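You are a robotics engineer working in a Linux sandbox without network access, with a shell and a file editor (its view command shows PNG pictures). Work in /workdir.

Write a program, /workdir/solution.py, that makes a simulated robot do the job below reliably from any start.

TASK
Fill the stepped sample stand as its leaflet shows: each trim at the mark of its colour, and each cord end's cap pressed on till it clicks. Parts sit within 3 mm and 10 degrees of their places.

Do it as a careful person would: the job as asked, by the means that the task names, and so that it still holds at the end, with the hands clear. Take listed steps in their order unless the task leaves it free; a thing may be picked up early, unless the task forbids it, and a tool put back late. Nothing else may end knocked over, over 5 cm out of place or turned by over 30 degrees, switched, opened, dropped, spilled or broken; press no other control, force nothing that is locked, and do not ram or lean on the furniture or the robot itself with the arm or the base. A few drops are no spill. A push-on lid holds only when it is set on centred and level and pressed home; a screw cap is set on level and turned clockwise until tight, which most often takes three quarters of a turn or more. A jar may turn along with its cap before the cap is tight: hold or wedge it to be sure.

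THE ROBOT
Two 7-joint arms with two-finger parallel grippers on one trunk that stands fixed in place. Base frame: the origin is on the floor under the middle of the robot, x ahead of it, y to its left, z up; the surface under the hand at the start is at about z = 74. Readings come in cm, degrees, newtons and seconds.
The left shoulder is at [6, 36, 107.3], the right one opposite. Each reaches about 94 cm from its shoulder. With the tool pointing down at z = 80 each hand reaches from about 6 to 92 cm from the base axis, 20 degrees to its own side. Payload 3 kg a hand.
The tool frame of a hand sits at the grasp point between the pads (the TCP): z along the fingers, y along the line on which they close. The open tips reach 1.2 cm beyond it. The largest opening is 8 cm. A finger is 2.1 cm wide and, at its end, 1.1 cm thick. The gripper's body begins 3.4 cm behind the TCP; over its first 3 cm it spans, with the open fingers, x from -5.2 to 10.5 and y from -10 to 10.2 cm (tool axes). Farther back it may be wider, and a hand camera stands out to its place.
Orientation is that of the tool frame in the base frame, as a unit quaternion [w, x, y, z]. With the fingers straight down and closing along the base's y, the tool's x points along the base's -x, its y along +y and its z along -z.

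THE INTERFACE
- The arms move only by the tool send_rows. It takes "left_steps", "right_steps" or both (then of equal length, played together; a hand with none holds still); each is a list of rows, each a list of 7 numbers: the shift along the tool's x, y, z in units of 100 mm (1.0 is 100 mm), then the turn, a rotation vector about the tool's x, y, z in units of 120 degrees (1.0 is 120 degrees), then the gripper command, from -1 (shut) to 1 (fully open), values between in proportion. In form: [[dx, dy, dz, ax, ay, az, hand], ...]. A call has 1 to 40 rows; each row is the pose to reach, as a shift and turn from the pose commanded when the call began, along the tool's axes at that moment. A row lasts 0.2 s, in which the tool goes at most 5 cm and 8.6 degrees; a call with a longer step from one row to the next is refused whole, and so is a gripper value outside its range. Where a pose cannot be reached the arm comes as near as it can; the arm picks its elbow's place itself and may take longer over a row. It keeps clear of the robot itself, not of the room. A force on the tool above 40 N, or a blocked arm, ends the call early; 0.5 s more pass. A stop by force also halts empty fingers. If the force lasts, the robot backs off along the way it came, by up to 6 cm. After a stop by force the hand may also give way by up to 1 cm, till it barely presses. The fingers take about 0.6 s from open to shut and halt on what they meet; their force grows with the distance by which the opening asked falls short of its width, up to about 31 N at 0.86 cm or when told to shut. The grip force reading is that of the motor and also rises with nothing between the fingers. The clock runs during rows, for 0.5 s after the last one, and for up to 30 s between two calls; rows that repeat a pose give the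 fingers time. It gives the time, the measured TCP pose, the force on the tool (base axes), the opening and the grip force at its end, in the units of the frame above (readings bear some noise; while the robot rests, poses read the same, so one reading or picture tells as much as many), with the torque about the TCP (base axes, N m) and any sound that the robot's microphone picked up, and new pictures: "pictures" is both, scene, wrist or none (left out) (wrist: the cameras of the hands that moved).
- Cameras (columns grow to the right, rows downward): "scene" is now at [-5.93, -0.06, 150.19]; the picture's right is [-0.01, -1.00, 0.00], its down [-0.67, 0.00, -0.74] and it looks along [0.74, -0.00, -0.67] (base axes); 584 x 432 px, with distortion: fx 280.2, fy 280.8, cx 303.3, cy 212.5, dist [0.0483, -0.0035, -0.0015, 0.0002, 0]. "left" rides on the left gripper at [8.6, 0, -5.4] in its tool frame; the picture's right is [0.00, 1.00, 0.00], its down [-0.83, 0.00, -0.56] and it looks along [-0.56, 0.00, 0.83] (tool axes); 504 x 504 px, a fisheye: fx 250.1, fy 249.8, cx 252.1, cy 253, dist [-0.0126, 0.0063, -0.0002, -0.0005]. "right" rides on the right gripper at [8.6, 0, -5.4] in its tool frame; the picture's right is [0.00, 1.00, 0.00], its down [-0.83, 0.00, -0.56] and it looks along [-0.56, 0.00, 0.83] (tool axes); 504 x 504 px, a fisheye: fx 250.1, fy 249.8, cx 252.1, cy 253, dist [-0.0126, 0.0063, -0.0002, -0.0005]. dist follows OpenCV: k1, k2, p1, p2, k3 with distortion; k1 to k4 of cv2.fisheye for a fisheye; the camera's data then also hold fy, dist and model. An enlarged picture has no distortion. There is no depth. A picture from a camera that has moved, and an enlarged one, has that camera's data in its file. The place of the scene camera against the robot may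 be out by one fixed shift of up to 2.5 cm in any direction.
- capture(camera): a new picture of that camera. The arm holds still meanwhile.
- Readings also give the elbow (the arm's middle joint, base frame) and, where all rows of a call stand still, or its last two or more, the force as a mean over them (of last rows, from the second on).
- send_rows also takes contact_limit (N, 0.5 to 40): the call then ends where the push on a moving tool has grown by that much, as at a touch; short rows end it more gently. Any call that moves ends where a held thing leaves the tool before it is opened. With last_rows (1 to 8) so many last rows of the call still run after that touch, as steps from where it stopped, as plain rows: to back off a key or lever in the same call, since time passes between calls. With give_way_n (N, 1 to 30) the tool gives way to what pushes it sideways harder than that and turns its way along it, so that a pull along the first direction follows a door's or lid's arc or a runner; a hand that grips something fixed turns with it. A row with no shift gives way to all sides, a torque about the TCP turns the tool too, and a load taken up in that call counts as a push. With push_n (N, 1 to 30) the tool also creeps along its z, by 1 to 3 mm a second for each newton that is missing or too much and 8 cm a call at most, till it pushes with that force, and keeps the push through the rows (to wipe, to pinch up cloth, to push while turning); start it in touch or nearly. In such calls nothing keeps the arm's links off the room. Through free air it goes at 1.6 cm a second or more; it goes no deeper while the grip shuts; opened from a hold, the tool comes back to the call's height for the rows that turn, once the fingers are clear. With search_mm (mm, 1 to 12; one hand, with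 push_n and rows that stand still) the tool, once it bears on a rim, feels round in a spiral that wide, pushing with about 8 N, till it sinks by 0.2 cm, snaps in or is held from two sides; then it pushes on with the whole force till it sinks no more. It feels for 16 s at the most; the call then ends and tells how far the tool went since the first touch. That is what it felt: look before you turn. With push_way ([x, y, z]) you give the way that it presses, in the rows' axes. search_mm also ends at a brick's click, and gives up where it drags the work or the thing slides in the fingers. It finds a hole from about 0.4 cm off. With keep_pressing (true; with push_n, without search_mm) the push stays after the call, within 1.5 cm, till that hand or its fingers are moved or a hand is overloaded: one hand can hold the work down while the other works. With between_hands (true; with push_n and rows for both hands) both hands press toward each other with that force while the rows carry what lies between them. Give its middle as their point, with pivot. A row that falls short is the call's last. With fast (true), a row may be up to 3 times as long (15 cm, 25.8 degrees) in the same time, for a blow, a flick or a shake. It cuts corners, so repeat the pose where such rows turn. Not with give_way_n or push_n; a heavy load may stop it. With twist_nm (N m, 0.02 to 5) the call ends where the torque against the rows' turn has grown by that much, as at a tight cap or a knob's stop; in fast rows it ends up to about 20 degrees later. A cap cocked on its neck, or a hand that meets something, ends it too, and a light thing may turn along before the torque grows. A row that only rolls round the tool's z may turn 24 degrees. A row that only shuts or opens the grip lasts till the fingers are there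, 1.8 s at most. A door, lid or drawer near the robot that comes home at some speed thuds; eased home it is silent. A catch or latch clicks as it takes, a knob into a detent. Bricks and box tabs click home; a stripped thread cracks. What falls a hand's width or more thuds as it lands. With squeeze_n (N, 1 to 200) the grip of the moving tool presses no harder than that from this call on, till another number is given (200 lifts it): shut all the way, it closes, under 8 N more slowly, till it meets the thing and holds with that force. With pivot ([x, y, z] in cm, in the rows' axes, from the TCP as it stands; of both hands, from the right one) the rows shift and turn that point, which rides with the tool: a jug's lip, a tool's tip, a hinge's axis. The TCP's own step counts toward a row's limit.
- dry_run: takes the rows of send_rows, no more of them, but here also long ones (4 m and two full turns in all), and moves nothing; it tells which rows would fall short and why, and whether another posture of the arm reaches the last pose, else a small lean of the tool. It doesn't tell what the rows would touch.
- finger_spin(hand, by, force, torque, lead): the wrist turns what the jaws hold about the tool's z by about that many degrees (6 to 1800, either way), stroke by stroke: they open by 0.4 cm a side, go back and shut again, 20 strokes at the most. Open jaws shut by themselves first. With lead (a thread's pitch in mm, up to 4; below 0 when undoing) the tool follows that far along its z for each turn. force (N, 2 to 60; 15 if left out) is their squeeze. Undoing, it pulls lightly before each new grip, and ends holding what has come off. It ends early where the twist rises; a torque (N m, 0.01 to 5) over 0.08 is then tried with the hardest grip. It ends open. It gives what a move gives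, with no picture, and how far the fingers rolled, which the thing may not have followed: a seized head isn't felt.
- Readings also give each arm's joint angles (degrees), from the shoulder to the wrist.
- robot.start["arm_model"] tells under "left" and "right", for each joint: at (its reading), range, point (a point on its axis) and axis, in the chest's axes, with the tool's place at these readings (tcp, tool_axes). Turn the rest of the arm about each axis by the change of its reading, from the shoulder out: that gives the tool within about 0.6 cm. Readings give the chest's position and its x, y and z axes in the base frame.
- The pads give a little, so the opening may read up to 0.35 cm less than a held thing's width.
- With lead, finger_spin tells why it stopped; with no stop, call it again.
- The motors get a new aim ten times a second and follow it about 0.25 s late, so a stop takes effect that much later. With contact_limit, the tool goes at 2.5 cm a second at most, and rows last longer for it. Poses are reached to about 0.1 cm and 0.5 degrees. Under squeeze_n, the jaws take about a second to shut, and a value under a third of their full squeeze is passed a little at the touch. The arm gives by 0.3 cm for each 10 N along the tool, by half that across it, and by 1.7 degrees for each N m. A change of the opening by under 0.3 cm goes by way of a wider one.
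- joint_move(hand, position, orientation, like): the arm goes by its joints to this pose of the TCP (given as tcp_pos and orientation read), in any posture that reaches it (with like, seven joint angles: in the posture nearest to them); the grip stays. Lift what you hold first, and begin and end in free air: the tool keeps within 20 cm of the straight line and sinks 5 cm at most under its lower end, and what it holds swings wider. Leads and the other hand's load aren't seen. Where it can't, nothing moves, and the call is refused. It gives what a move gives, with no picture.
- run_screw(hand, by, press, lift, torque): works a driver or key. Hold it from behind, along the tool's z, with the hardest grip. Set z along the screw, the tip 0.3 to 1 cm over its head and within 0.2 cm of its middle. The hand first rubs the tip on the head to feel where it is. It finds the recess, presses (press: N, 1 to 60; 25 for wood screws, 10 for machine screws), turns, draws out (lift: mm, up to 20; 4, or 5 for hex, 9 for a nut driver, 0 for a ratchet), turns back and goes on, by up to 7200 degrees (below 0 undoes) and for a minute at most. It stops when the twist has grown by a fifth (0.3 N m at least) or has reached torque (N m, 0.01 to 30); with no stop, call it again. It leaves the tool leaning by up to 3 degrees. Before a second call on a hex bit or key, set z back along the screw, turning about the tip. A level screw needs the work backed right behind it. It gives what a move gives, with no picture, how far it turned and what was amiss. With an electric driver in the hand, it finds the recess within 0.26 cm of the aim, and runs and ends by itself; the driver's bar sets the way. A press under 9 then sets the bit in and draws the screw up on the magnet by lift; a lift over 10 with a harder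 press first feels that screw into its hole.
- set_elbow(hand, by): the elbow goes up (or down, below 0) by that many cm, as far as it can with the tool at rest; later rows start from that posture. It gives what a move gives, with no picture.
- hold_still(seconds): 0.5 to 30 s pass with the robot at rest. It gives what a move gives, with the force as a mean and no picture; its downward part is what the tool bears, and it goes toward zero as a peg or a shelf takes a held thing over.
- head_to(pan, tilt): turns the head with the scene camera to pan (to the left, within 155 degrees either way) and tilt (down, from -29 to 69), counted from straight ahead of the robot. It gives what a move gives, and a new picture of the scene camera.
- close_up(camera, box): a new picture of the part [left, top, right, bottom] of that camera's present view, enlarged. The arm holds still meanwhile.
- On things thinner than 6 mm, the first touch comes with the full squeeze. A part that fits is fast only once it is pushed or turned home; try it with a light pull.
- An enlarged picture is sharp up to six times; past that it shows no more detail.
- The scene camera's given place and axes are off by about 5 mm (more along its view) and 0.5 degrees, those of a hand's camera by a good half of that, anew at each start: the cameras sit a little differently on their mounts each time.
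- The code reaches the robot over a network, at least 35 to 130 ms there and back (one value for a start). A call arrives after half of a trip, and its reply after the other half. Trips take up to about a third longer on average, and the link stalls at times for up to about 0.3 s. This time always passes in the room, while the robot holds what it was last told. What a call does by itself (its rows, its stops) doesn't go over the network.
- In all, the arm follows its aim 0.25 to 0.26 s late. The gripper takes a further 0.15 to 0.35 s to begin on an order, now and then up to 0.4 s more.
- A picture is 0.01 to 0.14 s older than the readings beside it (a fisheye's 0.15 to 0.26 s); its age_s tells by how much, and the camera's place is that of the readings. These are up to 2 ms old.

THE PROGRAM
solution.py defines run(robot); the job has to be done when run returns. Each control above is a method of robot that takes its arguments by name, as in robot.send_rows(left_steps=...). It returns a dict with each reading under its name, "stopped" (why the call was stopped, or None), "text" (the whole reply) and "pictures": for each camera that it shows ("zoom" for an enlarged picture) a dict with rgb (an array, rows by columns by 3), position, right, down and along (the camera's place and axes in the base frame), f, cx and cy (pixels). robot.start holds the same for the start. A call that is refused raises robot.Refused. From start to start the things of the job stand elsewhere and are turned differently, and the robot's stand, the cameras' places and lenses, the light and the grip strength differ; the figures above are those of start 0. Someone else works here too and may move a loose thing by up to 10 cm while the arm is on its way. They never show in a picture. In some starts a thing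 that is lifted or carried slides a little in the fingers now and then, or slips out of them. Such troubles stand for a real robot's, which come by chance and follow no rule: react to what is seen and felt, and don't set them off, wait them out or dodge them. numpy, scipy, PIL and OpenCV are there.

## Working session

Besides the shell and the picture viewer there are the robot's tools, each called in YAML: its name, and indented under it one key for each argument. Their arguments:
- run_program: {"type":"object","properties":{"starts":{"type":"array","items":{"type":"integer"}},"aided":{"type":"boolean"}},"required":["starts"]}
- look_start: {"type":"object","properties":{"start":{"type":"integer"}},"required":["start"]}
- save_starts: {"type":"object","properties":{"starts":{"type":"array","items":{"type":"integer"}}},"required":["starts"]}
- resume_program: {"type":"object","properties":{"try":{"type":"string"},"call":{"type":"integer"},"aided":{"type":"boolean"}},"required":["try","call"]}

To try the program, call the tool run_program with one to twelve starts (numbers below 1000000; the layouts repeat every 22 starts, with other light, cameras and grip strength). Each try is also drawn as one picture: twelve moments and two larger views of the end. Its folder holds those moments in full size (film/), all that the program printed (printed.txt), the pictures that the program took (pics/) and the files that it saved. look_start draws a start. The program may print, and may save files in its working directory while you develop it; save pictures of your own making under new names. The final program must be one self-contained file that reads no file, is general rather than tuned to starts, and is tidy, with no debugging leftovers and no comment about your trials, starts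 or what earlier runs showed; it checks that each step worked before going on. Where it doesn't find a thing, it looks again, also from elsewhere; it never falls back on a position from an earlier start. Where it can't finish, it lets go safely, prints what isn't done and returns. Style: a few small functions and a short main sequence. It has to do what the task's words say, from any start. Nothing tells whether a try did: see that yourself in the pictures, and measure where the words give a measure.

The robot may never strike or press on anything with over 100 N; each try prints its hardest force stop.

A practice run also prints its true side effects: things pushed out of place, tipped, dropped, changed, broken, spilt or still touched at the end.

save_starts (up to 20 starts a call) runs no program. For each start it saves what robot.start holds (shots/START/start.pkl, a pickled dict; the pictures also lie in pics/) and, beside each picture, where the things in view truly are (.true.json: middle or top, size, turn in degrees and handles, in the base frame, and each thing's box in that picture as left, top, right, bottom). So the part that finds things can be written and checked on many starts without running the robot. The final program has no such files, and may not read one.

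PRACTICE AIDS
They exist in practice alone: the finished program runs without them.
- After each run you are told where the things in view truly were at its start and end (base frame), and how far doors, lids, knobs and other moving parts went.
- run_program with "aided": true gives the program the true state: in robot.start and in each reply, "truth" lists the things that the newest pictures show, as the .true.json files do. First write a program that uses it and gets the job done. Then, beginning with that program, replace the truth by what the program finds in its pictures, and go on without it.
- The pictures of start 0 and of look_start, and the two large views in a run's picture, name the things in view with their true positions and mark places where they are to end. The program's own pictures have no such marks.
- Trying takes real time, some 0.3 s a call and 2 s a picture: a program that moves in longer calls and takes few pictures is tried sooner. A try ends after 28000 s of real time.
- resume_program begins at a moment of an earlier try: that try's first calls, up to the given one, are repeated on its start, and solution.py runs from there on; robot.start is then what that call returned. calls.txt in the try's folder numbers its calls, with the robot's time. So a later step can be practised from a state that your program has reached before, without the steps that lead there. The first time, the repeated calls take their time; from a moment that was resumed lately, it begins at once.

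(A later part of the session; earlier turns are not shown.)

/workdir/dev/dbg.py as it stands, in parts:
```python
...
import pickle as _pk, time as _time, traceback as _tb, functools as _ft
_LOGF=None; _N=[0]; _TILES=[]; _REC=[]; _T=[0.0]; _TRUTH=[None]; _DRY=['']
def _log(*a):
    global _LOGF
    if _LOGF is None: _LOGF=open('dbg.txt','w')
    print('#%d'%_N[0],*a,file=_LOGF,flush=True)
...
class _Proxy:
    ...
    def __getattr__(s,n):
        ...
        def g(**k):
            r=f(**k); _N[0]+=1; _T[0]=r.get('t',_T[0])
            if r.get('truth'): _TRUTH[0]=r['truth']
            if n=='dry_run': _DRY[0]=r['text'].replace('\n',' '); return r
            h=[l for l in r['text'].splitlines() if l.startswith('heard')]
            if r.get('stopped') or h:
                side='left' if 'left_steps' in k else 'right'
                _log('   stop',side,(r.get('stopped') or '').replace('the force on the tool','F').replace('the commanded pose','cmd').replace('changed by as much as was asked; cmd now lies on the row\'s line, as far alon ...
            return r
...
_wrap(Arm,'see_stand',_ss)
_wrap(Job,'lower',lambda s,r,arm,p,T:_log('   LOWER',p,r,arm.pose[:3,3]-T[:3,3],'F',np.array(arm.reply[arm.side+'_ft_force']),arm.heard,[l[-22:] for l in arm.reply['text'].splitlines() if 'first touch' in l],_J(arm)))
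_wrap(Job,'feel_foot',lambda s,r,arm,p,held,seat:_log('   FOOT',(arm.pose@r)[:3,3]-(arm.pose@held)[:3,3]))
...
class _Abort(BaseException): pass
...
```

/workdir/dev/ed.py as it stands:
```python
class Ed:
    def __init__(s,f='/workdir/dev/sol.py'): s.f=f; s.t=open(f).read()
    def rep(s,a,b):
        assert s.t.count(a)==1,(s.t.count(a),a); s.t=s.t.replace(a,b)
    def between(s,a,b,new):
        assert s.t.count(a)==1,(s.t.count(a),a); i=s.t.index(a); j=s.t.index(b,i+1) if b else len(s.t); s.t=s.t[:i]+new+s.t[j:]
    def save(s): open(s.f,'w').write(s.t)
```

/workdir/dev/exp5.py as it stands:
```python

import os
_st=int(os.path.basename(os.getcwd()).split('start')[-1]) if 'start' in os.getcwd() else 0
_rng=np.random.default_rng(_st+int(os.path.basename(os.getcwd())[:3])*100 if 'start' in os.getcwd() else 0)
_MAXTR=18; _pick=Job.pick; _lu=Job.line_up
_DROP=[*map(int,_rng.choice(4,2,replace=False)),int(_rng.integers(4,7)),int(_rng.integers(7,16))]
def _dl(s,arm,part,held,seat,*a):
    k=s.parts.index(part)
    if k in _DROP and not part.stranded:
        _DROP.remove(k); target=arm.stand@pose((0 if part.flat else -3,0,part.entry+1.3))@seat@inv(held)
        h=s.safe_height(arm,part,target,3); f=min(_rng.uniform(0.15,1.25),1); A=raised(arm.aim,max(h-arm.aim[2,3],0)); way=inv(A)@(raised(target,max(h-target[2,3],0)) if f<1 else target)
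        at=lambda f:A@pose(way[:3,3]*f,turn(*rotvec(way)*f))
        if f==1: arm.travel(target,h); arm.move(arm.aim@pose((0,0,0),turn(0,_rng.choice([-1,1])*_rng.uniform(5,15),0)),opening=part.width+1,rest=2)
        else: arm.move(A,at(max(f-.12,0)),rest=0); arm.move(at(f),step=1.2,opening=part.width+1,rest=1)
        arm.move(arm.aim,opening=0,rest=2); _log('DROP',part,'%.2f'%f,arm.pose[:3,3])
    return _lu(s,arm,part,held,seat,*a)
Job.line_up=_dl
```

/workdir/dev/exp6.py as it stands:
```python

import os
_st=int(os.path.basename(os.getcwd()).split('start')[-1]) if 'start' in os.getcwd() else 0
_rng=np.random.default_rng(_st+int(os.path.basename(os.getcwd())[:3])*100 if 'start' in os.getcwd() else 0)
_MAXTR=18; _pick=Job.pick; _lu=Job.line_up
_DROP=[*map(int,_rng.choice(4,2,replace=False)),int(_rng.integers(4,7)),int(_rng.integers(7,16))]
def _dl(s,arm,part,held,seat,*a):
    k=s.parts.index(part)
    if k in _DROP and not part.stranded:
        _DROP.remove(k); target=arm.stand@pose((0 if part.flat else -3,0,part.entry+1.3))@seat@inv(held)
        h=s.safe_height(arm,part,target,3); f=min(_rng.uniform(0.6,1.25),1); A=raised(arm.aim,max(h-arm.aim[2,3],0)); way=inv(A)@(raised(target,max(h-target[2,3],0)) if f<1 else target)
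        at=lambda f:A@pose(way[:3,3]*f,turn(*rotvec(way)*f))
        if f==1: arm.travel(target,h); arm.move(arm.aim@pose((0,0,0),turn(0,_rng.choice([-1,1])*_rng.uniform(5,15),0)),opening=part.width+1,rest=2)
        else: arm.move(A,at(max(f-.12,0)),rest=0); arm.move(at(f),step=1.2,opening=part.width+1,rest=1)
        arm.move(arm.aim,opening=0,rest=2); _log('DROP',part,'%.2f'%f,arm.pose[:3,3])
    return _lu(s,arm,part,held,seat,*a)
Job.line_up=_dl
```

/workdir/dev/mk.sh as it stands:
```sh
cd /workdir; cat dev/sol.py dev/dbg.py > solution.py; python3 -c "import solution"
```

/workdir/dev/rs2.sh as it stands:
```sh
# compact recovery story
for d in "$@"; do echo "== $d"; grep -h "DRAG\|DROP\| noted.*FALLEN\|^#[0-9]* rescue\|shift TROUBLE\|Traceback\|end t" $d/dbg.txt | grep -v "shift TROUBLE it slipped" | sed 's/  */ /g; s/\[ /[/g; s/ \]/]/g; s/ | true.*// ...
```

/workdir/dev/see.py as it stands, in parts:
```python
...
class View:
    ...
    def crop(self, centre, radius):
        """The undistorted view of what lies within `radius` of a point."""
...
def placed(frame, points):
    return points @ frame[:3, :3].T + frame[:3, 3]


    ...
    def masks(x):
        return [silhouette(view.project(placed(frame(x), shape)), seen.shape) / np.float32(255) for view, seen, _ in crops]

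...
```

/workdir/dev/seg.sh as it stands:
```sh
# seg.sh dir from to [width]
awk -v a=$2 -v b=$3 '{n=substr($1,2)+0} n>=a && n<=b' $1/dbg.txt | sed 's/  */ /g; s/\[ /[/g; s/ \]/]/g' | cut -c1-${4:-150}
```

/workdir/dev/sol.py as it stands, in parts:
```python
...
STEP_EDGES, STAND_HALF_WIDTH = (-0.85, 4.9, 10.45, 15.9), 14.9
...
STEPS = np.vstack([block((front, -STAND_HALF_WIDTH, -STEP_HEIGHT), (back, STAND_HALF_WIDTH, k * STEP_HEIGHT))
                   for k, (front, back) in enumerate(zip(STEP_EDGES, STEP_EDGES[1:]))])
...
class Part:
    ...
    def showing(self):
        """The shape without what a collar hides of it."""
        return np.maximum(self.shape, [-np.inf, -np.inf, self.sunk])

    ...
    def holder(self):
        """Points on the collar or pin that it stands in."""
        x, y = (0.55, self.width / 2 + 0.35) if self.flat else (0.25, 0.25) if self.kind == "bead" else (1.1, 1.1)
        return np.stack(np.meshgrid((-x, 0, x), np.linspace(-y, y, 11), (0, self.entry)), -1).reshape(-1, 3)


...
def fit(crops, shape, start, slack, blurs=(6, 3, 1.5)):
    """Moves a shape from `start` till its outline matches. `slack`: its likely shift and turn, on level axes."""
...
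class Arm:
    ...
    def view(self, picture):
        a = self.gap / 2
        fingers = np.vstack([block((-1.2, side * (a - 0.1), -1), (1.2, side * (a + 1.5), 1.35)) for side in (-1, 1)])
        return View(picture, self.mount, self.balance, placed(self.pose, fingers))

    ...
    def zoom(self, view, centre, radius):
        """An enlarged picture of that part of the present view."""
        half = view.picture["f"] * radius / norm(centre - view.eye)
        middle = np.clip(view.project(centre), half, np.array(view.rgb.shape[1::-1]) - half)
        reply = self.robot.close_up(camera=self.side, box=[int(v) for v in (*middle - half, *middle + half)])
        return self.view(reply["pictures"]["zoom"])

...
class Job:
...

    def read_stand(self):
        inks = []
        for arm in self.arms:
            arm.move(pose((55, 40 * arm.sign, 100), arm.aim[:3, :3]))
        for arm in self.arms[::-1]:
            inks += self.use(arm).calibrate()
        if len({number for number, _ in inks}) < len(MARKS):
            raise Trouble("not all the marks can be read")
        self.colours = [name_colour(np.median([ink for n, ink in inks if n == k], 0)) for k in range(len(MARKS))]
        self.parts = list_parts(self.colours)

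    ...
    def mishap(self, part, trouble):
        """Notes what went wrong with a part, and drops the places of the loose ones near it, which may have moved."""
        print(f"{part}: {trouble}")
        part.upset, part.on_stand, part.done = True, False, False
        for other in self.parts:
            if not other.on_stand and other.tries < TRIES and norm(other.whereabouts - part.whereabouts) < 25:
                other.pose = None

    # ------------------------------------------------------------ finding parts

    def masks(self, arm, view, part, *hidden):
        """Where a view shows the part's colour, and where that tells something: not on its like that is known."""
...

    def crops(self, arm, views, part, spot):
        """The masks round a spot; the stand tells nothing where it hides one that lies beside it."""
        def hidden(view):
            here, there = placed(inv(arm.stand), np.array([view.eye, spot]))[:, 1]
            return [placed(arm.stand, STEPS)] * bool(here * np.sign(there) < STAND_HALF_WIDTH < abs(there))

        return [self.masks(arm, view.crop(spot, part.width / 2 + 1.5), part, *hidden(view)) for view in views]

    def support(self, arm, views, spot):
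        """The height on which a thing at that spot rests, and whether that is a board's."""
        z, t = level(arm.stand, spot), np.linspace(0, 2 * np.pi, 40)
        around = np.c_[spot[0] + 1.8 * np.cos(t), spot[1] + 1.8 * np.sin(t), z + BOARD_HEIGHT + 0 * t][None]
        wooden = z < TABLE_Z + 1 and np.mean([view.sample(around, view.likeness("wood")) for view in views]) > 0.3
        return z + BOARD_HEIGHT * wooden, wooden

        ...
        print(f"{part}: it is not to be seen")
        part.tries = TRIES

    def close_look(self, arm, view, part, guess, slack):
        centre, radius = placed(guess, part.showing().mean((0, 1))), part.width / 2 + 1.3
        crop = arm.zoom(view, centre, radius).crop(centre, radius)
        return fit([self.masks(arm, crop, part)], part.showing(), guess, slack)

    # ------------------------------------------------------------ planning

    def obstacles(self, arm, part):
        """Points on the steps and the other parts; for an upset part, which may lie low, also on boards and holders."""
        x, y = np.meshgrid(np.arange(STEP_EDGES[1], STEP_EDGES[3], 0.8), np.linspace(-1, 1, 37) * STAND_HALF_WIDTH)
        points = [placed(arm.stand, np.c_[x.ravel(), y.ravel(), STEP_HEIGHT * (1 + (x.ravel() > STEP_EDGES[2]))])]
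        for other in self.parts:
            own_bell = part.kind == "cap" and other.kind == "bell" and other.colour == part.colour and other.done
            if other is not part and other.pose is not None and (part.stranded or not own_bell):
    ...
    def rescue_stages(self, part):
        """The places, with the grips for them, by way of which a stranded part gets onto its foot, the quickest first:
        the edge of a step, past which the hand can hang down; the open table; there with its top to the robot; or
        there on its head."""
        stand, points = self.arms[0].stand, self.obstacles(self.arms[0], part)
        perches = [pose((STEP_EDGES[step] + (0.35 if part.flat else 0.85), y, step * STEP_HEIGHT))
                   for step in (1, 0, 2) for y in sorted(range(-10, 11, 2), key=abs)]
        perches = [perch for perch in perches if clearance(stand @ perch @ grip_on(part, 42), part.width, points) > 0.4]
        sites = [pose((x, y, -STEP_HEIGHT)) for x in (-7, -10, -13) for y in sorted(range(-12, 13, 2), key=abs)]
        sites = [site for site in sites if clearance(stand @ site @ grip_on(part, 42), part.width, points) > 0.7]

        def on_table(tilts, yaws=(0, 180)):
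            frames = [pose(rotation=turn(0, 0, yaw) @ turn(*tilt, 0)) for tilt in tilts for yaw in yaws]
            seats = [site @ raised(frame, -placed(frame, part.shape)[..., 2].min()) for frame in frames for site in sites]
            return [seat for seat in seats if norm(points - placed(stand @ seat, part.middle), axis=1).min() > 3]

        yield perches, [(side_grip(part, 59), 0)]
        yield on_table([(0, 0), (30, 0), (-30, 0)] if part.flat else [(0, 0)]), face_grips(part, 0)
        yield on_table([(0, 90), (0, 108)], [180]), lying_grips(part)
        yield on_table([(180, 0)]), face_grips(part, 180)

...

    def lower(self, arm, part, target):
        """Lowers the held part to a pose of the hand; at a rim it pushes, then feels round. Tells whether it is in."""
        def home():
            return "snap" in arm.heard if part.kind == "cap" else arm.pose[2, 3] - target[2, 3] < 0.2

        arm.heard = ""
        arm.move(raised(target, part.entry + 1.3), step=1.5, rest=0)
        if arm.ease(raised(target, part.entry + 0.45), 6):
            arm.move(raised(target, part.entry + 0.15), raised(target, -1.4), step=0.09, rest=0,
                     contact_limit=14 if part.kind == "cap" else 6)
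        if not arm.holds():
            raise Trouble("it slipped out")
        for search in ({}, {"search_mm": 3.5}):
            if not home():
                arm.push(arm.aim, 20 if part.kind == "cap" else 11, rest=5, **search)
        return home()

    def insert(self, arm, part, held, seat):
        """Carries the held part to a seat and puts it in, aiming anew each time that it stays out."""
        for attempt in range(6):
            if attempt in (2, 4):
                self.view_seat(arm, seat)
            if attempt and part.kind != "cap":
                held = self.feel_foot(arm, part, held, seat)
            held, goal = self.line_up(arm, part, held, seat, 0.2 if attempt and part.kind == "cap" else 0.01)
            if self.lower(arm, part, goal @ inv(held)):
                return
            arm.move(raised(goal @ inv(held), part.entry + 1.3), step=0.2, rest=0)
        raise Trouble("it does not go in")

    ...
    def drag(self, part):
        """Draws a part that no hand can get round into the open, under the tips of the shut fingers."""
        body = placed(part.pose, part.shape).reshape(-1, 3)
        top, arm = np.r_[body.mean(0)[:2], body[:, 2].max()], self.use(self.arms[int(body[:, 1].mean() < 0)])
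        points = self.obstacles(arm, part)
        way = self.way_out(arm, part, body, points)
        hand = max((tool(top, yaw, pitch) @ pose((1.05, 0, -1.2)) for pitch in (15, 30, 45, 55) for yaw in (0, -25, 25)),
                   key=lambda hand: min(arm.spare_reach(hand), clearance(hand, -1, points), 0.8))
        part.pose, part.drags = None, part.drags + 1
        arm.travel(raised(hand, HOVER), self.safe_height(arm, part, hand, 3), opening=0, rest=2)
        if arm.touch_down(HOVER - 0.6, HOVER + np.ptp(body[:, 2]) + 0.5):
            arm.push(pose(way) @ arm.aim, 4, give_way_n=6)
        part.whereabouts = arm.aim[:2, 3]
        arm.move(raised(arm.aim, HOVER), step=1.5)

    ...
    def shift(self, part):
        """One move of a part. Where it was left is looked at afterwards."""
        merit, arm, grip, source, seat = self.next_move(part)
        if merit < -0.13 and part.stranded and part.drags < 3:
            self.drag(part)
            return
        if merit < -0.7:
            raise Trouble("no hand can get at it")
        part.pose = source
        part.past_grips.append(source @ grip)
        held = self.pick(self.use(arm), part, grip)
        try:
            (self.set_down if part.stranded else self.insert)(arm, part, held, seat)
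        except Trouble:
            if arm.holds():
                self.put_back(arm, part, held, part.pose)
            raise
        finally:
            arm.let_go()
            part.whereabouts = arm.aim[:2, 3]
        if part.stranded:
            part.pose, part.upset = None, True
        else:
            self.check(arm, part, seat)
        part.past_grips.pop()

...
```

View /tmp/v.png

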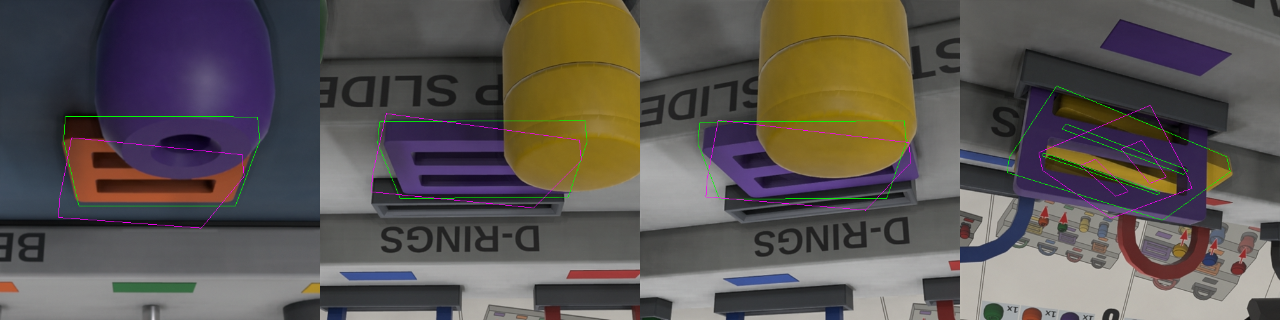

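```bash
cd /workdir; python3 - <<'E'
import sys; sys.path.insert(0,'dev')
from ed import Ed
e=Ed()
e.between('    def crops(self','    def support(self','''    def crops(self, arm, views, part, spot):
        """The masks round a spot, without what nearer parts hide of it, or the stand if it lies beside that."""
        def hidden(view):
            here, there = placed(inv(arm.stand), np.array([view.eye, spot]))[:, 1]
            nearer = [placed(other.pose, other.showing()) for other in self.others(part)
                      if norm(placed(other.pose, other.middle) - view.eye) < norm(spot - view.eye) - 1]
            return nearer + [placed(arm.stand, STEPS)] * bool(here * np.sign(there) < STAND_HALF_WIDTH < abs(there))

        return [self.masks(arm, view.crop(spot, part.width / 2 + 1.5), part, *hidden(view)) for view in views]

''')
e.between('    def close_look(self','    # ------------------------------------------------------------ planning','''    def close_look(self, arm, view, part, guess, slack):
        centre = placed(guess, part.showing().mean((0, 1)))
        crops = self.crops(arm, [arm.zoom(view, centre, part.width / 2 + 1.5)], part, centre)
        return fit(crops, part.showing(), guess, slack)

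''')
e.rep('''    def read_stand(self):''','''    def others(self, part):
        """The other parts whose place is known."""
        return [other for other in self.parts if other is not part and other.pose is not None]

    def read_stand(self):''')
e.rep('(0.35 if part.flat else 0.85)','(0.35 if part.kind == "D-ring" else 0.85)')
e.save()
E
sh dev/seg.sh runs/030_start1 432 440 150 | grep -v "anyway 2\|survey\|noted" | tail -8; echo; sh dev/seg.sh runs/030_start1 805 945 135 | grep  "DRAG\|pushed\|stop \|noted.*slider\|rescue\|grip \|SETDOWN"; grep -c "blocked" runs/0[23]*/dbg.txt | grep -v ":0"; grep -h blocked runs/0[23]*/dbg.txt | cut -c1-110 | head
```

```text
#435 look green D-ring sc 0.89 d [-0.02 -0.03 0.] [0. 0. -0.7] at [69.67 39.27 74.85] gap 6.13
#437 guard True [0.19 0.09 0.14]
#438 guard True [0.19 0.08 0.84]
#440 shift TROUBLE the fingers did not get round it

#805 rescue yellow slider -0.23 left span 5.0 pitch 59 cam +1 from [83.71 3.18 77.25] -0 to [5.25 -0. 1.6] up 1.0 -0 t 1677.8
#805 DRAG yellow slider left from [84.53 3.19 78.44] way [0. 2.5 0.] t 1677.8
#807 grip 0.01 [84.69 3.12 85.62] F [0.7 -0.6 0.2] [13 63 16 60 -43 35 -131]
#808 stop left row 37 (left hand): F limit [] [84.71 3.24 80.77] F [-0.3 0.5 -0.7] gap 0.01
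#809 pushed 4 [-0.09 -0.23 -0.08] F [-1.5 -4.5 4.1]
#828 noted yellow slider 0.83 [84.57 3.5 78.46] tilt 40 az 5 hd 2 sunk 0.0 FALLEN
#828 rescue yellow slider -0.23 left span 5.0 pitch 59 cam +1 from [83.63 3.41 77.35] 2 to [5.25 -0. 1.6] up 1.0 -0 t 1739.8
#828 DRAG yellow slider left from [84.57 3.5 78.46] way [0. 8. 0.] t 1739.8
#830 grip 0.0 [84.98 3.85 84.86] F [0. -0.6 -0.2] [12 64 16 60 -45 34 -130]
#831 stop left row 28 (left hand): F limit [] [85.03 3.64 81.02] F [0.1 -0.3 0.6] gap 0.0
#832 pushed 4 [-0.19 -0.26 -1.04] F [-3.6 -3.8 4.8]
#851 noted yellow slider 0.89 [84.68 3.96 78.67] tilt 49 az 14 hd 8 sunk 0.0 FALLEN
#851 rescue yellow slider -0.23 left span 5.0 pitch 90 cam +1 from [83.61 3.7 77.72] 8 to [-7. 2. -1.35] up 0.0 180 t 1807.5
#851 DRAG yellow slider left from [84.68 3.96 78.67] way [-0.65 -2.41 0.] t 1807.5
#853 grip 0.0 [85.06 4.22 85.13] F [1.2 0.8 -0.6] [12 64 17 60 -45 34 -130]
#854 stop left row 36 (left hand): F limit [] [85.12 4.12 80.68] F [-0.2 -0.3 0.9] gap 0.0
#855 pushed 4 [-0. 0.13 -0.21] F [-0.1 0.2 3.3]
#874 noted yellow slider 0.77 [84.28 2.61 78.63] tilt 65 az -12 hd -10 sunk 0.0 FALLEN
#874 rescue yellow slider -0.11 right span 5.8 pitch 73 cam +1 from [85.56 2.33 79.24] -163 to [-10. -12. -1.35] up 0.0 180 t 1871.6
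#906 noted yellow slider 0.77 [84.25 2.61 78.67] tilt 66 az -12 hd -10 sunk 0.0 FALLEN
#906 rescue yellow slider -0.14 left span 5.6 pitch 90 cam +1 from [82.96 2.89 78.07] 4 to [-10. -12. -1.35] up 0.0 180 t 1938.7
#914 grip 5.16 [84.56 2.7 80.06] F [2.6 -0.4 2.4] [13 74 22 49 -45 41 -130]
#921 stop left row 15 (left hand): F limit [] [62.31 -10.81 75.35] F [-0.3 -0.7 0.3] gap 5.14
#921 SETDOWN yellow slider [63.1 -10.55 74.2] tilt 90 az 180 hd 180
runs/030_start0/dbg.txt:1
#623    stop left row 24 (left hand): the arm was blocked (forearm on something outside); cmd is now the measu
```

```bash
cd /workdir; python3 - <<'E'
import sys; sys.path.insert(0,'dev')
from ed import Ed
e=Ed()
e.rep('for pitch in (15, 30, 45, 55) for yaw','for pitch in (15, 30, 42) for yaw')
e.rep('part.drags < 3','part.drags < 4')
e.rep('''        for other in self.parts:
            if other is not part and other.pose is not None and other.colour == part.colour:
                known.append(placed(arm.stand @ other.home, other.shape * (1.05, 1.05, 1)) if other.done
                             else placed(other.pose, other.shape * (1.15, 1.15, 1.05)))
            if part.colour == "black" and other.kind != "cap":
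                known.append(placed(arm.stand @ other.home, other.holder()[None] * (1.35, 1.07, 1.15)))
''','''            known += [placed(arm.stand @ other.home, other.holder()[None] * (1.35, 1.07, 1.15))
                      for other in self.parts if other.kind != "cap"]
        known += [placed(arm.stand @ other.home, other.shape * (1.05, 1.05, 1)) if other.done
                  else placed(other.pose, other.shape * (1.15, 1.15, 1.05))
                  for other in self.others(part) if other.colour == part.colour]
''')
e.save()
E
sed -i 's/(0 if part.flat else -3,0,part.entry+1.3)/(-3,0,part.entry+1.3)/' dev/exp5.py dev/exp6.py dev/exp7.py; sh dev/mk.sh
```

```text
(no output)
```

run_program:
  starts: [10,11,12,13,14,15]

```text
start 10: the program ran to its end; ended at 769 s after 523 calls; force stops 0; side effects: none; picture: runs/032_start10/film.png
truly, at the start (base frame, cm): d-ring middle [67.5, 25.9, 76.2], turned -86.0 degrees; d-ring middle [77.4, 34.2, 76.3], turned -86.0 degrees; d-ring middle [83.1, 26.9, 76.4], turned -86.0 degrees; d-ring middle [67.0, 33.5, 76.6], turned -86.0 degrees; strap slider middle [77.9, 26.6, 76.3], turned -86.0 degrees; strap slider middle [72.2, 33.8, 76.3], turned -86.0 degrees; strap slider middle [82.5, 34.5, 76.3], turned -86.0 degrees; cord end bell middle [78.3, -30.5, 76.2], turned -60.0 degrees; cord end bell middle [73.1, -21.5, 76.2], turned -60.0 degrees; cord end bell middle [75.7, -26.0, 76.2], turned -60.0 degrees; cord bead middle [69.0, -8.0, 75.1], turned -66.0 degrees; cord bead middle [64.6, 11.5, 75.1], turned -117.0 degrees; cord bead middle [69.8, 10.1, 75.1], turned -64.0 degrees; cord end cap middle [70.2, -29.2, 75.8], turned -60.0 degrees; cord end cap middle [72.8, -33.7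, 75.8], turned -60.0 degrees; cord end cap middle [67.6, -24.7, 75.8], turned -60.0 degrees
truly, at the end (base frame, cm): d-ring middle [88.7, 12.8, 80.1], turned -90.0 degrees; d-ring middle [88.7, 6.4, 80.2], turned -90.0 degrees; d-ring middle [88.7, -0.6, 80.3], turned -90.0 degrees; d-ring middle [88.7, -8.2, 80.5], turned -90.0 degrees; strap slider middle [83.2, 10.8, 78.6], turned -90.0 degrees; strap slider middle [83.2, 2.4, 78.6], turned -90.0 degrees; strap slider middle [83.2, -6.6, 78.6], turned -90.0 degrees; cord end bell middle [77.3, 14.0, 76.9], turned -30.0 degrees; cord end bell middle [77.3, 9.2, 76.9], turned -59.0 degrees; cord end bell middle [77.3, 4.4, 76.9], turned -37.0 degrees; cord bead middle [77.3, -0.9, 76.7], turned -44.0 degrees; cord bead middle [77.3, -5.7, 76.7], turned -117.0 degrees; cord bead middle [77.3, -10.4, 76.7], turned -49.0 degrees; cord end cap middle [77.3, 14.0, 78.6], turned -53.0 degrees; cord end cap middle [77.3, 9.2, 78.6], turned -60.0 degrees; cord end cap middle [77.3, 4.4, 78.6], turned -60.0 degrees

start 11: the program ran to its end; ended at 750 s after 501 calls; force stops 0; side effects: none; picture: runs/032_start11/film.png
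truly, at the start (base frame, cm): d-ring middle [62.6, 23.9, 76.2], turned -77.0 degrees; d-ring middle [71.1, 33.6, 76.3], turned -77.0 degrees; d-ring middle [77.8, 27.4, 76.4], turned -77.0 degrees; d-ring middle [61.0, 31.3, 76.6], turned -77.0 degrees; strap slider middle [72.8, 26.2, 76.3], turned -77.0 degrees; strap slider middle [66.0, 32.5, 76.3], turned -77.0 degrees; strap slider middle [76.2, 34.8, 76.3], turned -77.0 degrees; cord end bell middle [82.8, -29.1, 76.2], turned -72.0 degrees; cord end bell middle [79.6, -19.3, 76.2], turned -72.0 degrees; cord end bell middle [81.2, -24.2, 76.2], turned -72.0 degrees; cord bead middle [63.7, -4.4, 75.1], turned -112.0 degrees; cord bead middle [69.0, 11.1, 75.1], turned -113.0 degrees; cord bead middle [66.8, 0.2, 75.1], turned -105.0 degrees; cord end cap middle [75.1, -26.2, 75.8], turned -72.0 degrees; cord end cap middle [76.8, -31.1, 75.8], turned -72.0 degrees; cord end cap middle [73.5, -21.2, 75.8], turned -72.0 degrees
truly, at the end (base frame, cm): d-ring middle [88.7, 12.8, 80.1], turned -90.0 degrees; d-ring middle [88.7, 6.4, 80.2], turned -90.0 degrees; d-ring middle [88.7, -0.6, 80.3], turned -90.0 degrees; d-ring middle [88.7, -8.2, 80.5], turned -90.0 degrees; strap slider middle [83.2, 10.8, 78.6], turned -91.0 degrees; strap slider middle [83.2, 2.4, 78.6], turned -90.0 degrees; strap slider middle [83.2, -6.6, 78.6], turned -90.0 degrees; cord end bell middle [77.4, 14.0, 76.9], turned -40.0 degrees; cord end bell middle [77.3, 9.2, 76.9], turned -62.0 degrees; cord end bell middle [77.3, 4.4, 76.9], turned -55.0 degrees; cord bead middle [77.3, -0.8, 76.7], turned -97.0 degrees; cord bead middle [77.4, -5.6, 76.7], turned -91.0 degrees; cord bead middle [77.3, -10.4, 76.7], turned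 -106.0 degrees; cord end cap middle [77.4, 14.0, 78.6], turned -54.0 degrees; cord end cap middle [77.3, 9.2, 78.6], turned -69.0 degrees; cord end cap middle [77.3, 4.4, 78.6], turned -70.0 degrees

start 12: the program ran to its end; ended at 732 s after 519 calls; force stops 0; side effects: none; picture: runs/032_start12/film.png
truly, at the start (base frame, cm): d-ring middle [68.6, 30.3, 76.2], turned -95.0 degrees; d-ring middle [79.7, 36.9, 76.3], turned -95.0 degrees; d-ring middle [84.1, 28.8, 76.4], turned -95.0 degrees; d-ring middle [69.3, 37.8, 76.6], turned -95.0 degrees; strap slider middle [79.0, 29.3, 76.3], turned -95.0 degrees; strap slider middle [74.5, 37.4, 76.3], turned -95.0 degrees; strap slider middle [84.8, 36.4, 76.3], turned -95.0 degrees; cord end bell middle [84.4, -32.6, 76.2], turned -85.0 degrees; cord end bell middle [83.5, -22.3, 76.2], turned -85.0 degrees; cord end bell middle [84.0, -27.4, 76.2], turned -85.0 degrees; cord bead middle [71.3, -16.6, 75.1], turned -104.0 degrees; cord bead middle [69.6, -2.3, 75.1], turned -70.0 degrees; cord bead middle [66.4, 8.0, 75.1], turned -63.0 degrees; cord end cap middle [77.6, -27.9, 75.8], turned -85.0 degrees; cord end cap middle [78.0, -33.1, 75.8], turned -85.0 degrees; cord end cap middle [77.2, -22.8, 75.8], turned -85.0 degrees
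truly, at the end (base frame, cm): d-ring middle [88.7, 12.8, 80.1], turned -91.0 degrees; d-ring middle [88.7, 6.4, 80.2], turned -90.0 degrees; d-ring middle [88.7, -0.6, 80.3], turned -90.0 degrees; d-ring middle [88.7, -8.2, 80.5], turned -90.0 degrees; strap slider middle [83.2, 10.8, 78.6], turned -90.0 degrees; strap slider middle [83.2, 2.3, 78.6], turned -90.0 degrees; strap slider middle [83.2, -6.7, 78.6], turned -90.0 degrees; cord end bell middle [77.3, 14.0, 76.9], turned -49.0 degrees; cord end bell middle [77.3, 9.2, 76.9], turned -81.0 degrees; cord end bell middle [77.3, 4.4, 76.9], turned -55.0 degrees; cord bead middle [77.4, -0.8, 76.7], turned -81.0 degrees; cord bead middle [77.3, -5.6, 76.7], turned -83.0 degrees; cord bead middle [77.3, -10.4, 76.7], turned -64.0 degrees; cord end cap middle [77.3, 14.0, 78.6], turned -78.0 degrees; cord end cap middle [77.3, 9.2, 78.6], turned -87.0 degrees; cord end cap middle [77.3, 4.4, 78.6], turned -88.0 degrees

start 13: the program ran to its end; ended at 798 s after 570 calls; force stops 0; side effects: none; picture: runs/032_start13/film.png
truly, at the start (base frame, cm): d-ring middle [71.4, 32.7, 76.2], turned -108.0 degrees; d-ring middle [83.6, 36.8, 76.3], turned -108.0 degrees; d-ring middle [86.3, 28.0, 76.4], turned -108.0 degrees; d-ring middle [73.7, 39.9, 76.6], turned -108.0 degrees; strap slider middle [81.4, 29.5, 76.3], turned -108.0 degrees; strap slider middle [78.7, 38.3, 76.3], turned -108.0 degrees; strap slider middle [88.6, 35.2, 76.3], turned -108.0 degrees; cord end bell middle [79.3, -33.1, 76.2], turned -98.0 degrees; cord end bell middle [80.8, -22.8, 76.2], turned -98.0 degrees; cord end bell middle [80.1, -27.9, 76.2], turned -98.0 degrees; cord bead middle [62.5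, -2.1, 75.1], turned -118.0 degrees; cord bead middle [65.0, 9.2, 75.1], turned -91.0 degrees; cord bead middle [64.8, 2.7, 75.1], turned -83.0 degrees; cord end cap middle [73.8, -27.0, 75.8], turned -98.0 degrees; cord end cap middle [73.0, -32.1, 75.8], turned -98.0 degrees; cord end cap middle [74.5, -21.9, 75.8], turned -98.0 degrees
truly, at the end (base frame, cm): d-ring middle [88.7, 12.8, 80.1], turned -90.0 degrees; d-ring middle [88.7, 6.4, 80.2], turned -90.0 degrees; d-ring middle [88.7, -0.6, 80.3], turned -90.0 degrees; d-ring middle [88.7, -8.2, 80.5], turned -90.0 degrees; strap slider middle [83.2, 10.8, 78.6], turned -91.0 degrees; strap slider middle [83.2, 2.3, 78.6], turned -90.0 degrees; strap slider middle [83.2, -6.6, 78.6], turned -90.0 degrees; cord end bell middle [77.3, 14.0, 76.9], turned -84.0 degrees; cord end bell middle [77.3, 9.1, 76.9], turned -69.0 degrees; cord end bell middle [77.3, 4.4, 76.9], turned -99.0 degrees; cord bead middle [77.3, -0.8, 76.7], turned -103.0 degrees; cord bead middle [77.3, -5.7, 76.7], turned -76.0 degrees; cord bead middle [77.3, -10.5, 76.7], turned -58.0 degrees; cord end cap middle [77.3, 14.0, 78.6], turned -73.0 degrees; cord end cap middle [77.3, 9.1, 78.6], turned -89.0 degrees; cord end cap middle [77.3, 4.4, 78.6], turned -87.0 degrees
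purple bead: stopped in row 10 (right hand): the held thing left the tool; the commanded pose is now the measured one

start 14: the program ran to its end; ended at 729 s after 522 calls; force stops 0; side effects: none; picture: runs/032_start14/film.png
truly, at the start (base frame, cm): d-ring middle [70.1, 26.8, 76.2], turned -91.0 degrees; d-ring middle [80.6, 34.2, 76.3], turned -91.0 degrees; d-ring middle [85.7, 26.5, 76.4], turned -91.0 degrees; d-ring middle [70.2, 34.4, 76.6], turned -91.0 degrees; strap slider middle [80.5, 26.6, 76.3], turned -91.0 degrees; strap slider middle [75.4, 34.3, 76.3], turned -91.0 degrees; strap slider middle [85.8, 34.1, 76.3], turned -91.0 degrees; cord end bell middle [71.9, -28.3, 76.2], turned -76.0 degrees; cord end bell middle [69.4, -18.2, 76.2], turned -76.0 degrees; cord end bell middle [70.7, -23.2, 76.2], turned -76.0 degrees; cord bead middle [65.8, -11.0, 75.1], turned -100.0 degrees; cord bead middle [64.1, 10.6, 75.1], turned -63.0 degrees; cord bead middle [66.3, -2.6, 75.1], turned -122.0 degrees; cord end cap middle [64.5, -24.8, 75.8], turned -76.0 degrees; cord end cap middle [65.7, -29.9, 75.8], turned -76.0 degrees; cord end cap middle [63.2, -19.8, 75.8], turned -76.0 degrees
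truly, at the end (base frame, cm): d-ring middle [88.7, 12.8, 80.1], turned -90.0 degrees; d-ring middle [88.7, 6.4, 80.2], turned -90.0 degrees; d-ring middle [88.7, -0.6, 80.3], turned -90.0 degrees; d-ring middle [88.7, -8.2, 80.5], turned -90.0 degrees; strap slider middle [83.2, 10.9, 78.6], turned -90.0 degrees; strap slider middle [83.2, 2.4, 78.6], turned -90.0 degrees; strap slider middle [83.2, -6.6, 78.6], turned -90.0 degrees; cord end bell middle [77.3, 14.0, 76.9], turned -44.0 degrees; cord end bell middle [77.3, 9.2, 76.9], turned -76.0 degrees; cord end bell middle [77.4, 4.5, 76.9], turned -16.0 degrees; cord bead middle [77.3, -0.7, 76.7], turned -78.0 degrees; cord bead middle [77.3, -5.6, 76.7], turned -63.0 degrees; cord bead middle [77.3, -10.4, 76.7], turned -107.0 degrees; cord end cap middle [77.3, 14.0, 78.6], turned -68.0 degrees; cord end cap middle [77.3, 9.2, 78.6], turned -61.0 degrees; cord end cap middle [77.4, 4.5, 78.6], turned -76.0 degrees

start 15: the program ran to its end; ended at 800 s after 551 calls; force stops 0; side effects: none; picture: runs/032_start15/film.png
truly, at the start (base frame, cm): d-ring middle [65.0, 24.8, 76.2], turned -69.0 degrees; d-ring middle [72.1, 35.6, 76.3], turned -69.0 degrees; d-ring middle [79.6, 30.3, 76.4], turned -69.0 degrees; d-ring middle [62.3, 31.9, 76.6], turned -69.0 degrees; strap slider middle [74.8, 28.5, 76.3], turned -69.0 degrees; strap slider middle [67.2, 33.8, 76.3], turned -69.0 degrees; strap slider middle [77.0, 37.4, 76.3], turned -69.0 degrees; cord end bell middle [79.2, -32.9, 76.2], turned -99.0 degrees; cord end bell middle [80.9, -22.6, 76.2], turned -99.0 degrees; cord end bell middle [80.0, -27.7, 76.2], turned -99.0 degrees; cord bead middle [77.1, -16.0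, 75.1], turned -96.0 degrees; cord bead middle [66.3, 10.2, 75.1], turned -68.0 degrees; cord bead middle [64.8, 1.3, 75.1], turned -95.0 degrees; cord end cap middle [73.7, -26.7, 75.8], turned -99.0 degrees; cord end cap middle [72.8, -31.8, 75.8], turned -99.0 degrees; cord end cap middle [74.5, -21.6, 75.8], turned -99.0 degrees
truly, at the end (base frame, cm): d-ring middle [88.7, 12.7, 80.1], turned -91.0 degrees; d-ring middle [88.6, 6.4, 80.2], turned -91.0 degrees; d-ring middle [88.5, -0.6, 80.3], turned -91.0 degrees; d-ring middle [88.4, -8.2, 80.5], turned -90.0 degrees; strap slider middle [83.2, 10.8, 78.6], turned -91.0 degrees; strap slider middle [83.1, 2.4, 78.6], turned -91.0 degrees; strap slider middle [82.9, -6.6, 78.6], turned -91.0 degrees; cord end bell middle [77.3, 14.1, 76.9], turned -84.0 degrees; cord end bell middle [77.3, 9.3, 76.9], turned -63.0 degrees; cord end bell middle [77.2, 4.5, 76.9], turned -99.0 degrees; cord bead middle [77.1, -0.6, 76.7], turned -105.0 degrees; cord bead middle [77.0, -5.4, 76.7], turned -77.0 degrees; cord bead middle [77.0, -10.3, 76.7], turned -97.0 degrees; cord end cap middle [77.3, 14.1, 78.6], turned -99.0 degrees; cord end cap middle [77.3, 9.3, 78.6], turned -99.0 degrees; cord end cap middle [77.2, 4.5, 78.6], turned -98.0 degrees
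orange slider: stopped in row 10 (left hand): the held thing left the tool; the commanded pose is now the measured one
```

```bash
cd /workdir; cp dev/sol.py dev/sol_v7.py; python3 dev/summ.py 'runs/032_*' | cut -c1-230; grep -h "LOWER\| stand \[\|pushed" runs/032_start15/dbg.txt | sed 's/  */ /g; s/\[ /[/g; s/ \]/]/g' | awk '/stand/{ if (match($0,/\[[^]]*\]/)) {s=substr($0,RSTART+1,RLENGTH-2); split(s,a," "); if (a[1]^2+a[2]^2>0.012) print pp"\n"prev"\n   ->"$0 } } /LOWER/{prev=$0} /pushed/{pp=$0}' | cut -c1-140 | head -12; sh dev/rs2.sh runs/032_start15 runs/032_start13
```

```text
032_start10 lowers 18 searches 0 #523 end t 769.2 real 729
032_start11 lowers 17 searches 0 #501 end t 750.4 real 685
032_start12 lowers 18 searches 1 #519 end t 731.8 real 684
     #254 yellow slider held sc 0.68 d [-0.07  0.01  0.  ] [0.1 2.4 0.5] true 
     #434 orange bead held sc 0.79 d [ 0.1   0.05 -0.  ] [-0.1 -0.1  0. ] true 
032_start13 lowers 18 searches 1 #570 end t 798.4 real 758
     #439 shift TROUBLE stopped in row 10 (right hand): the held thing left the tool; the commanded pose is now the
     #482 orange bead held sc 0.76 d [-0.01 -0.12  0.  ] [0.4 0.  0. ] true 
     #570 NOTE []
032_start14 lowers 18 searches 1 #522 end t 729.0 real 687
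     #303 yellow bell held sc 0.74 d [0.04 0.06 0.  ] [-0.7  0.  -0. ] true 
032_start15 lowers 18 searches 0 #551 end t 800.1 real 767
     #211 shift TROUBLE stopped in row 10 (left hand): the held thing left the tool; the commanded pose is now the 
     #275 yellow slider stuck [0.22 0.09 0.26]
     #279 FOOT [ 0. -0. -0.2]
     #283 yellow slider held sc 0.92 d [-0.28 -0.02  0.01] [ 0.1  6.5 -0.2] true 
     #464 orange bead held sc 0.79 d [ 0.04  0.05 -0.  ] [-0.1 -0.  -0. ] true 
     #551 NOTE []
grip err D-ring [-0.02  0.01  0.  ]±[0.05 0.06 0.06]; slider [-0.03 -0.01 -0.02]±[0.04 0.05 0.07]; bell [ 0.    0.02 -0.02]±[0.04 0.06 0.09]; cap [-0.    0.02  0.  ]±[0.04 0.07 0.05]; bead [0.02 0.01 0.01]±[0.06 0.05 0.05]
lower D-ring [-0.04  0.01 -0.05  0.09]±[0.06 0.04 0.09]; slider [-0.05 -0.   -0.05  0.  ]±[0.05 0.05 0.06]; bell [-0.01 -0.01 -0.09  0.  ]±[0.04 0.04 0.06]; cap [ 0.07  0.03 -0.29  0.  ]±[0.06 0.05 0.08]; bead [-0.01 -0.01  0.02  
held true-fit 
#275 pushed 11 [0.21 0.04 -0.11] F [3.9 -4.5 5.1]
#275 LOWER yellow slider False [0.22 0.09 0.26] F [3.9 -4.5 5.1] ['h: [0.23, 0.03, -0.13]'] [30 77 -3 46 -64 22 -95]
   ->#282 stand [-0.16 0.21 -0.05] -0.67 10
== runs/032_start15
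#211 !! stopped in row 10 (left hand): the held thing left the tool; the commanded pose is now the m
#551 end t 800.1 real 767
== runs/032_start13
#439 !! stopped in row 10 (right hand): the held thing left the tool; the commanded pose is now the 
#570 end t 798.4 real 758
```

```bash
cd /workdir; python3 - <<'E'
import sys; sys.path.insert(0,'dev')
from ed import Ed
e=Ed()
e.rep('''    def lower(self, arm, part, target):
        """Lowers the held part to a pose of the hand; at a rim it pushes, then feels round. Tells whether it is in."""
''','''    def lower(self, arm, part, target, feel):
        """Lowers the held part to a pose of the hand, and tells if it is in. At a rim it pushes, and may feel round."""
''')
e.rep('''        for search in ({}, {"search_mm": 3.5}):
''','''        for search in [{}] + [{"search_mm": 3.5}] * feel:
''')
e.rep('if self.lower(arm, part, goal @ inv(held)):','if self.lower(arm, part, goal @ inv(held), feel=attempt > 0):')
e.save()
d=Ed('/workdir/dev/dbg.py')
d.rep("lambda s,r,arm,p,T:_log('   LOWER'","lambda s,r,arm,p,T,feel:_log('   LOWER'")
d.rep("            r=f(**k); _N[0]+=1;","            if _time.time()-_T0>_LIMIT: _log('TIME ABORT'); raise _Abort()\n            r=f(**k); _N[0]+=1;")
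d.rep("_LOGF=None;","_T0=_time.time(); _LIMIT=3600; _LOGF=None;")
d.save()
E
sed -i 's/_rng.uniform(0.6,1.25)/_rng.uniform(0.15 if _st%2 else 0.6,1.25)/' dev/exp6.py; cat dev/sol.py dev/dbg.py dev/exp6.py > solution.py; python3 -c "import solution"
```

```text
(no output)
```

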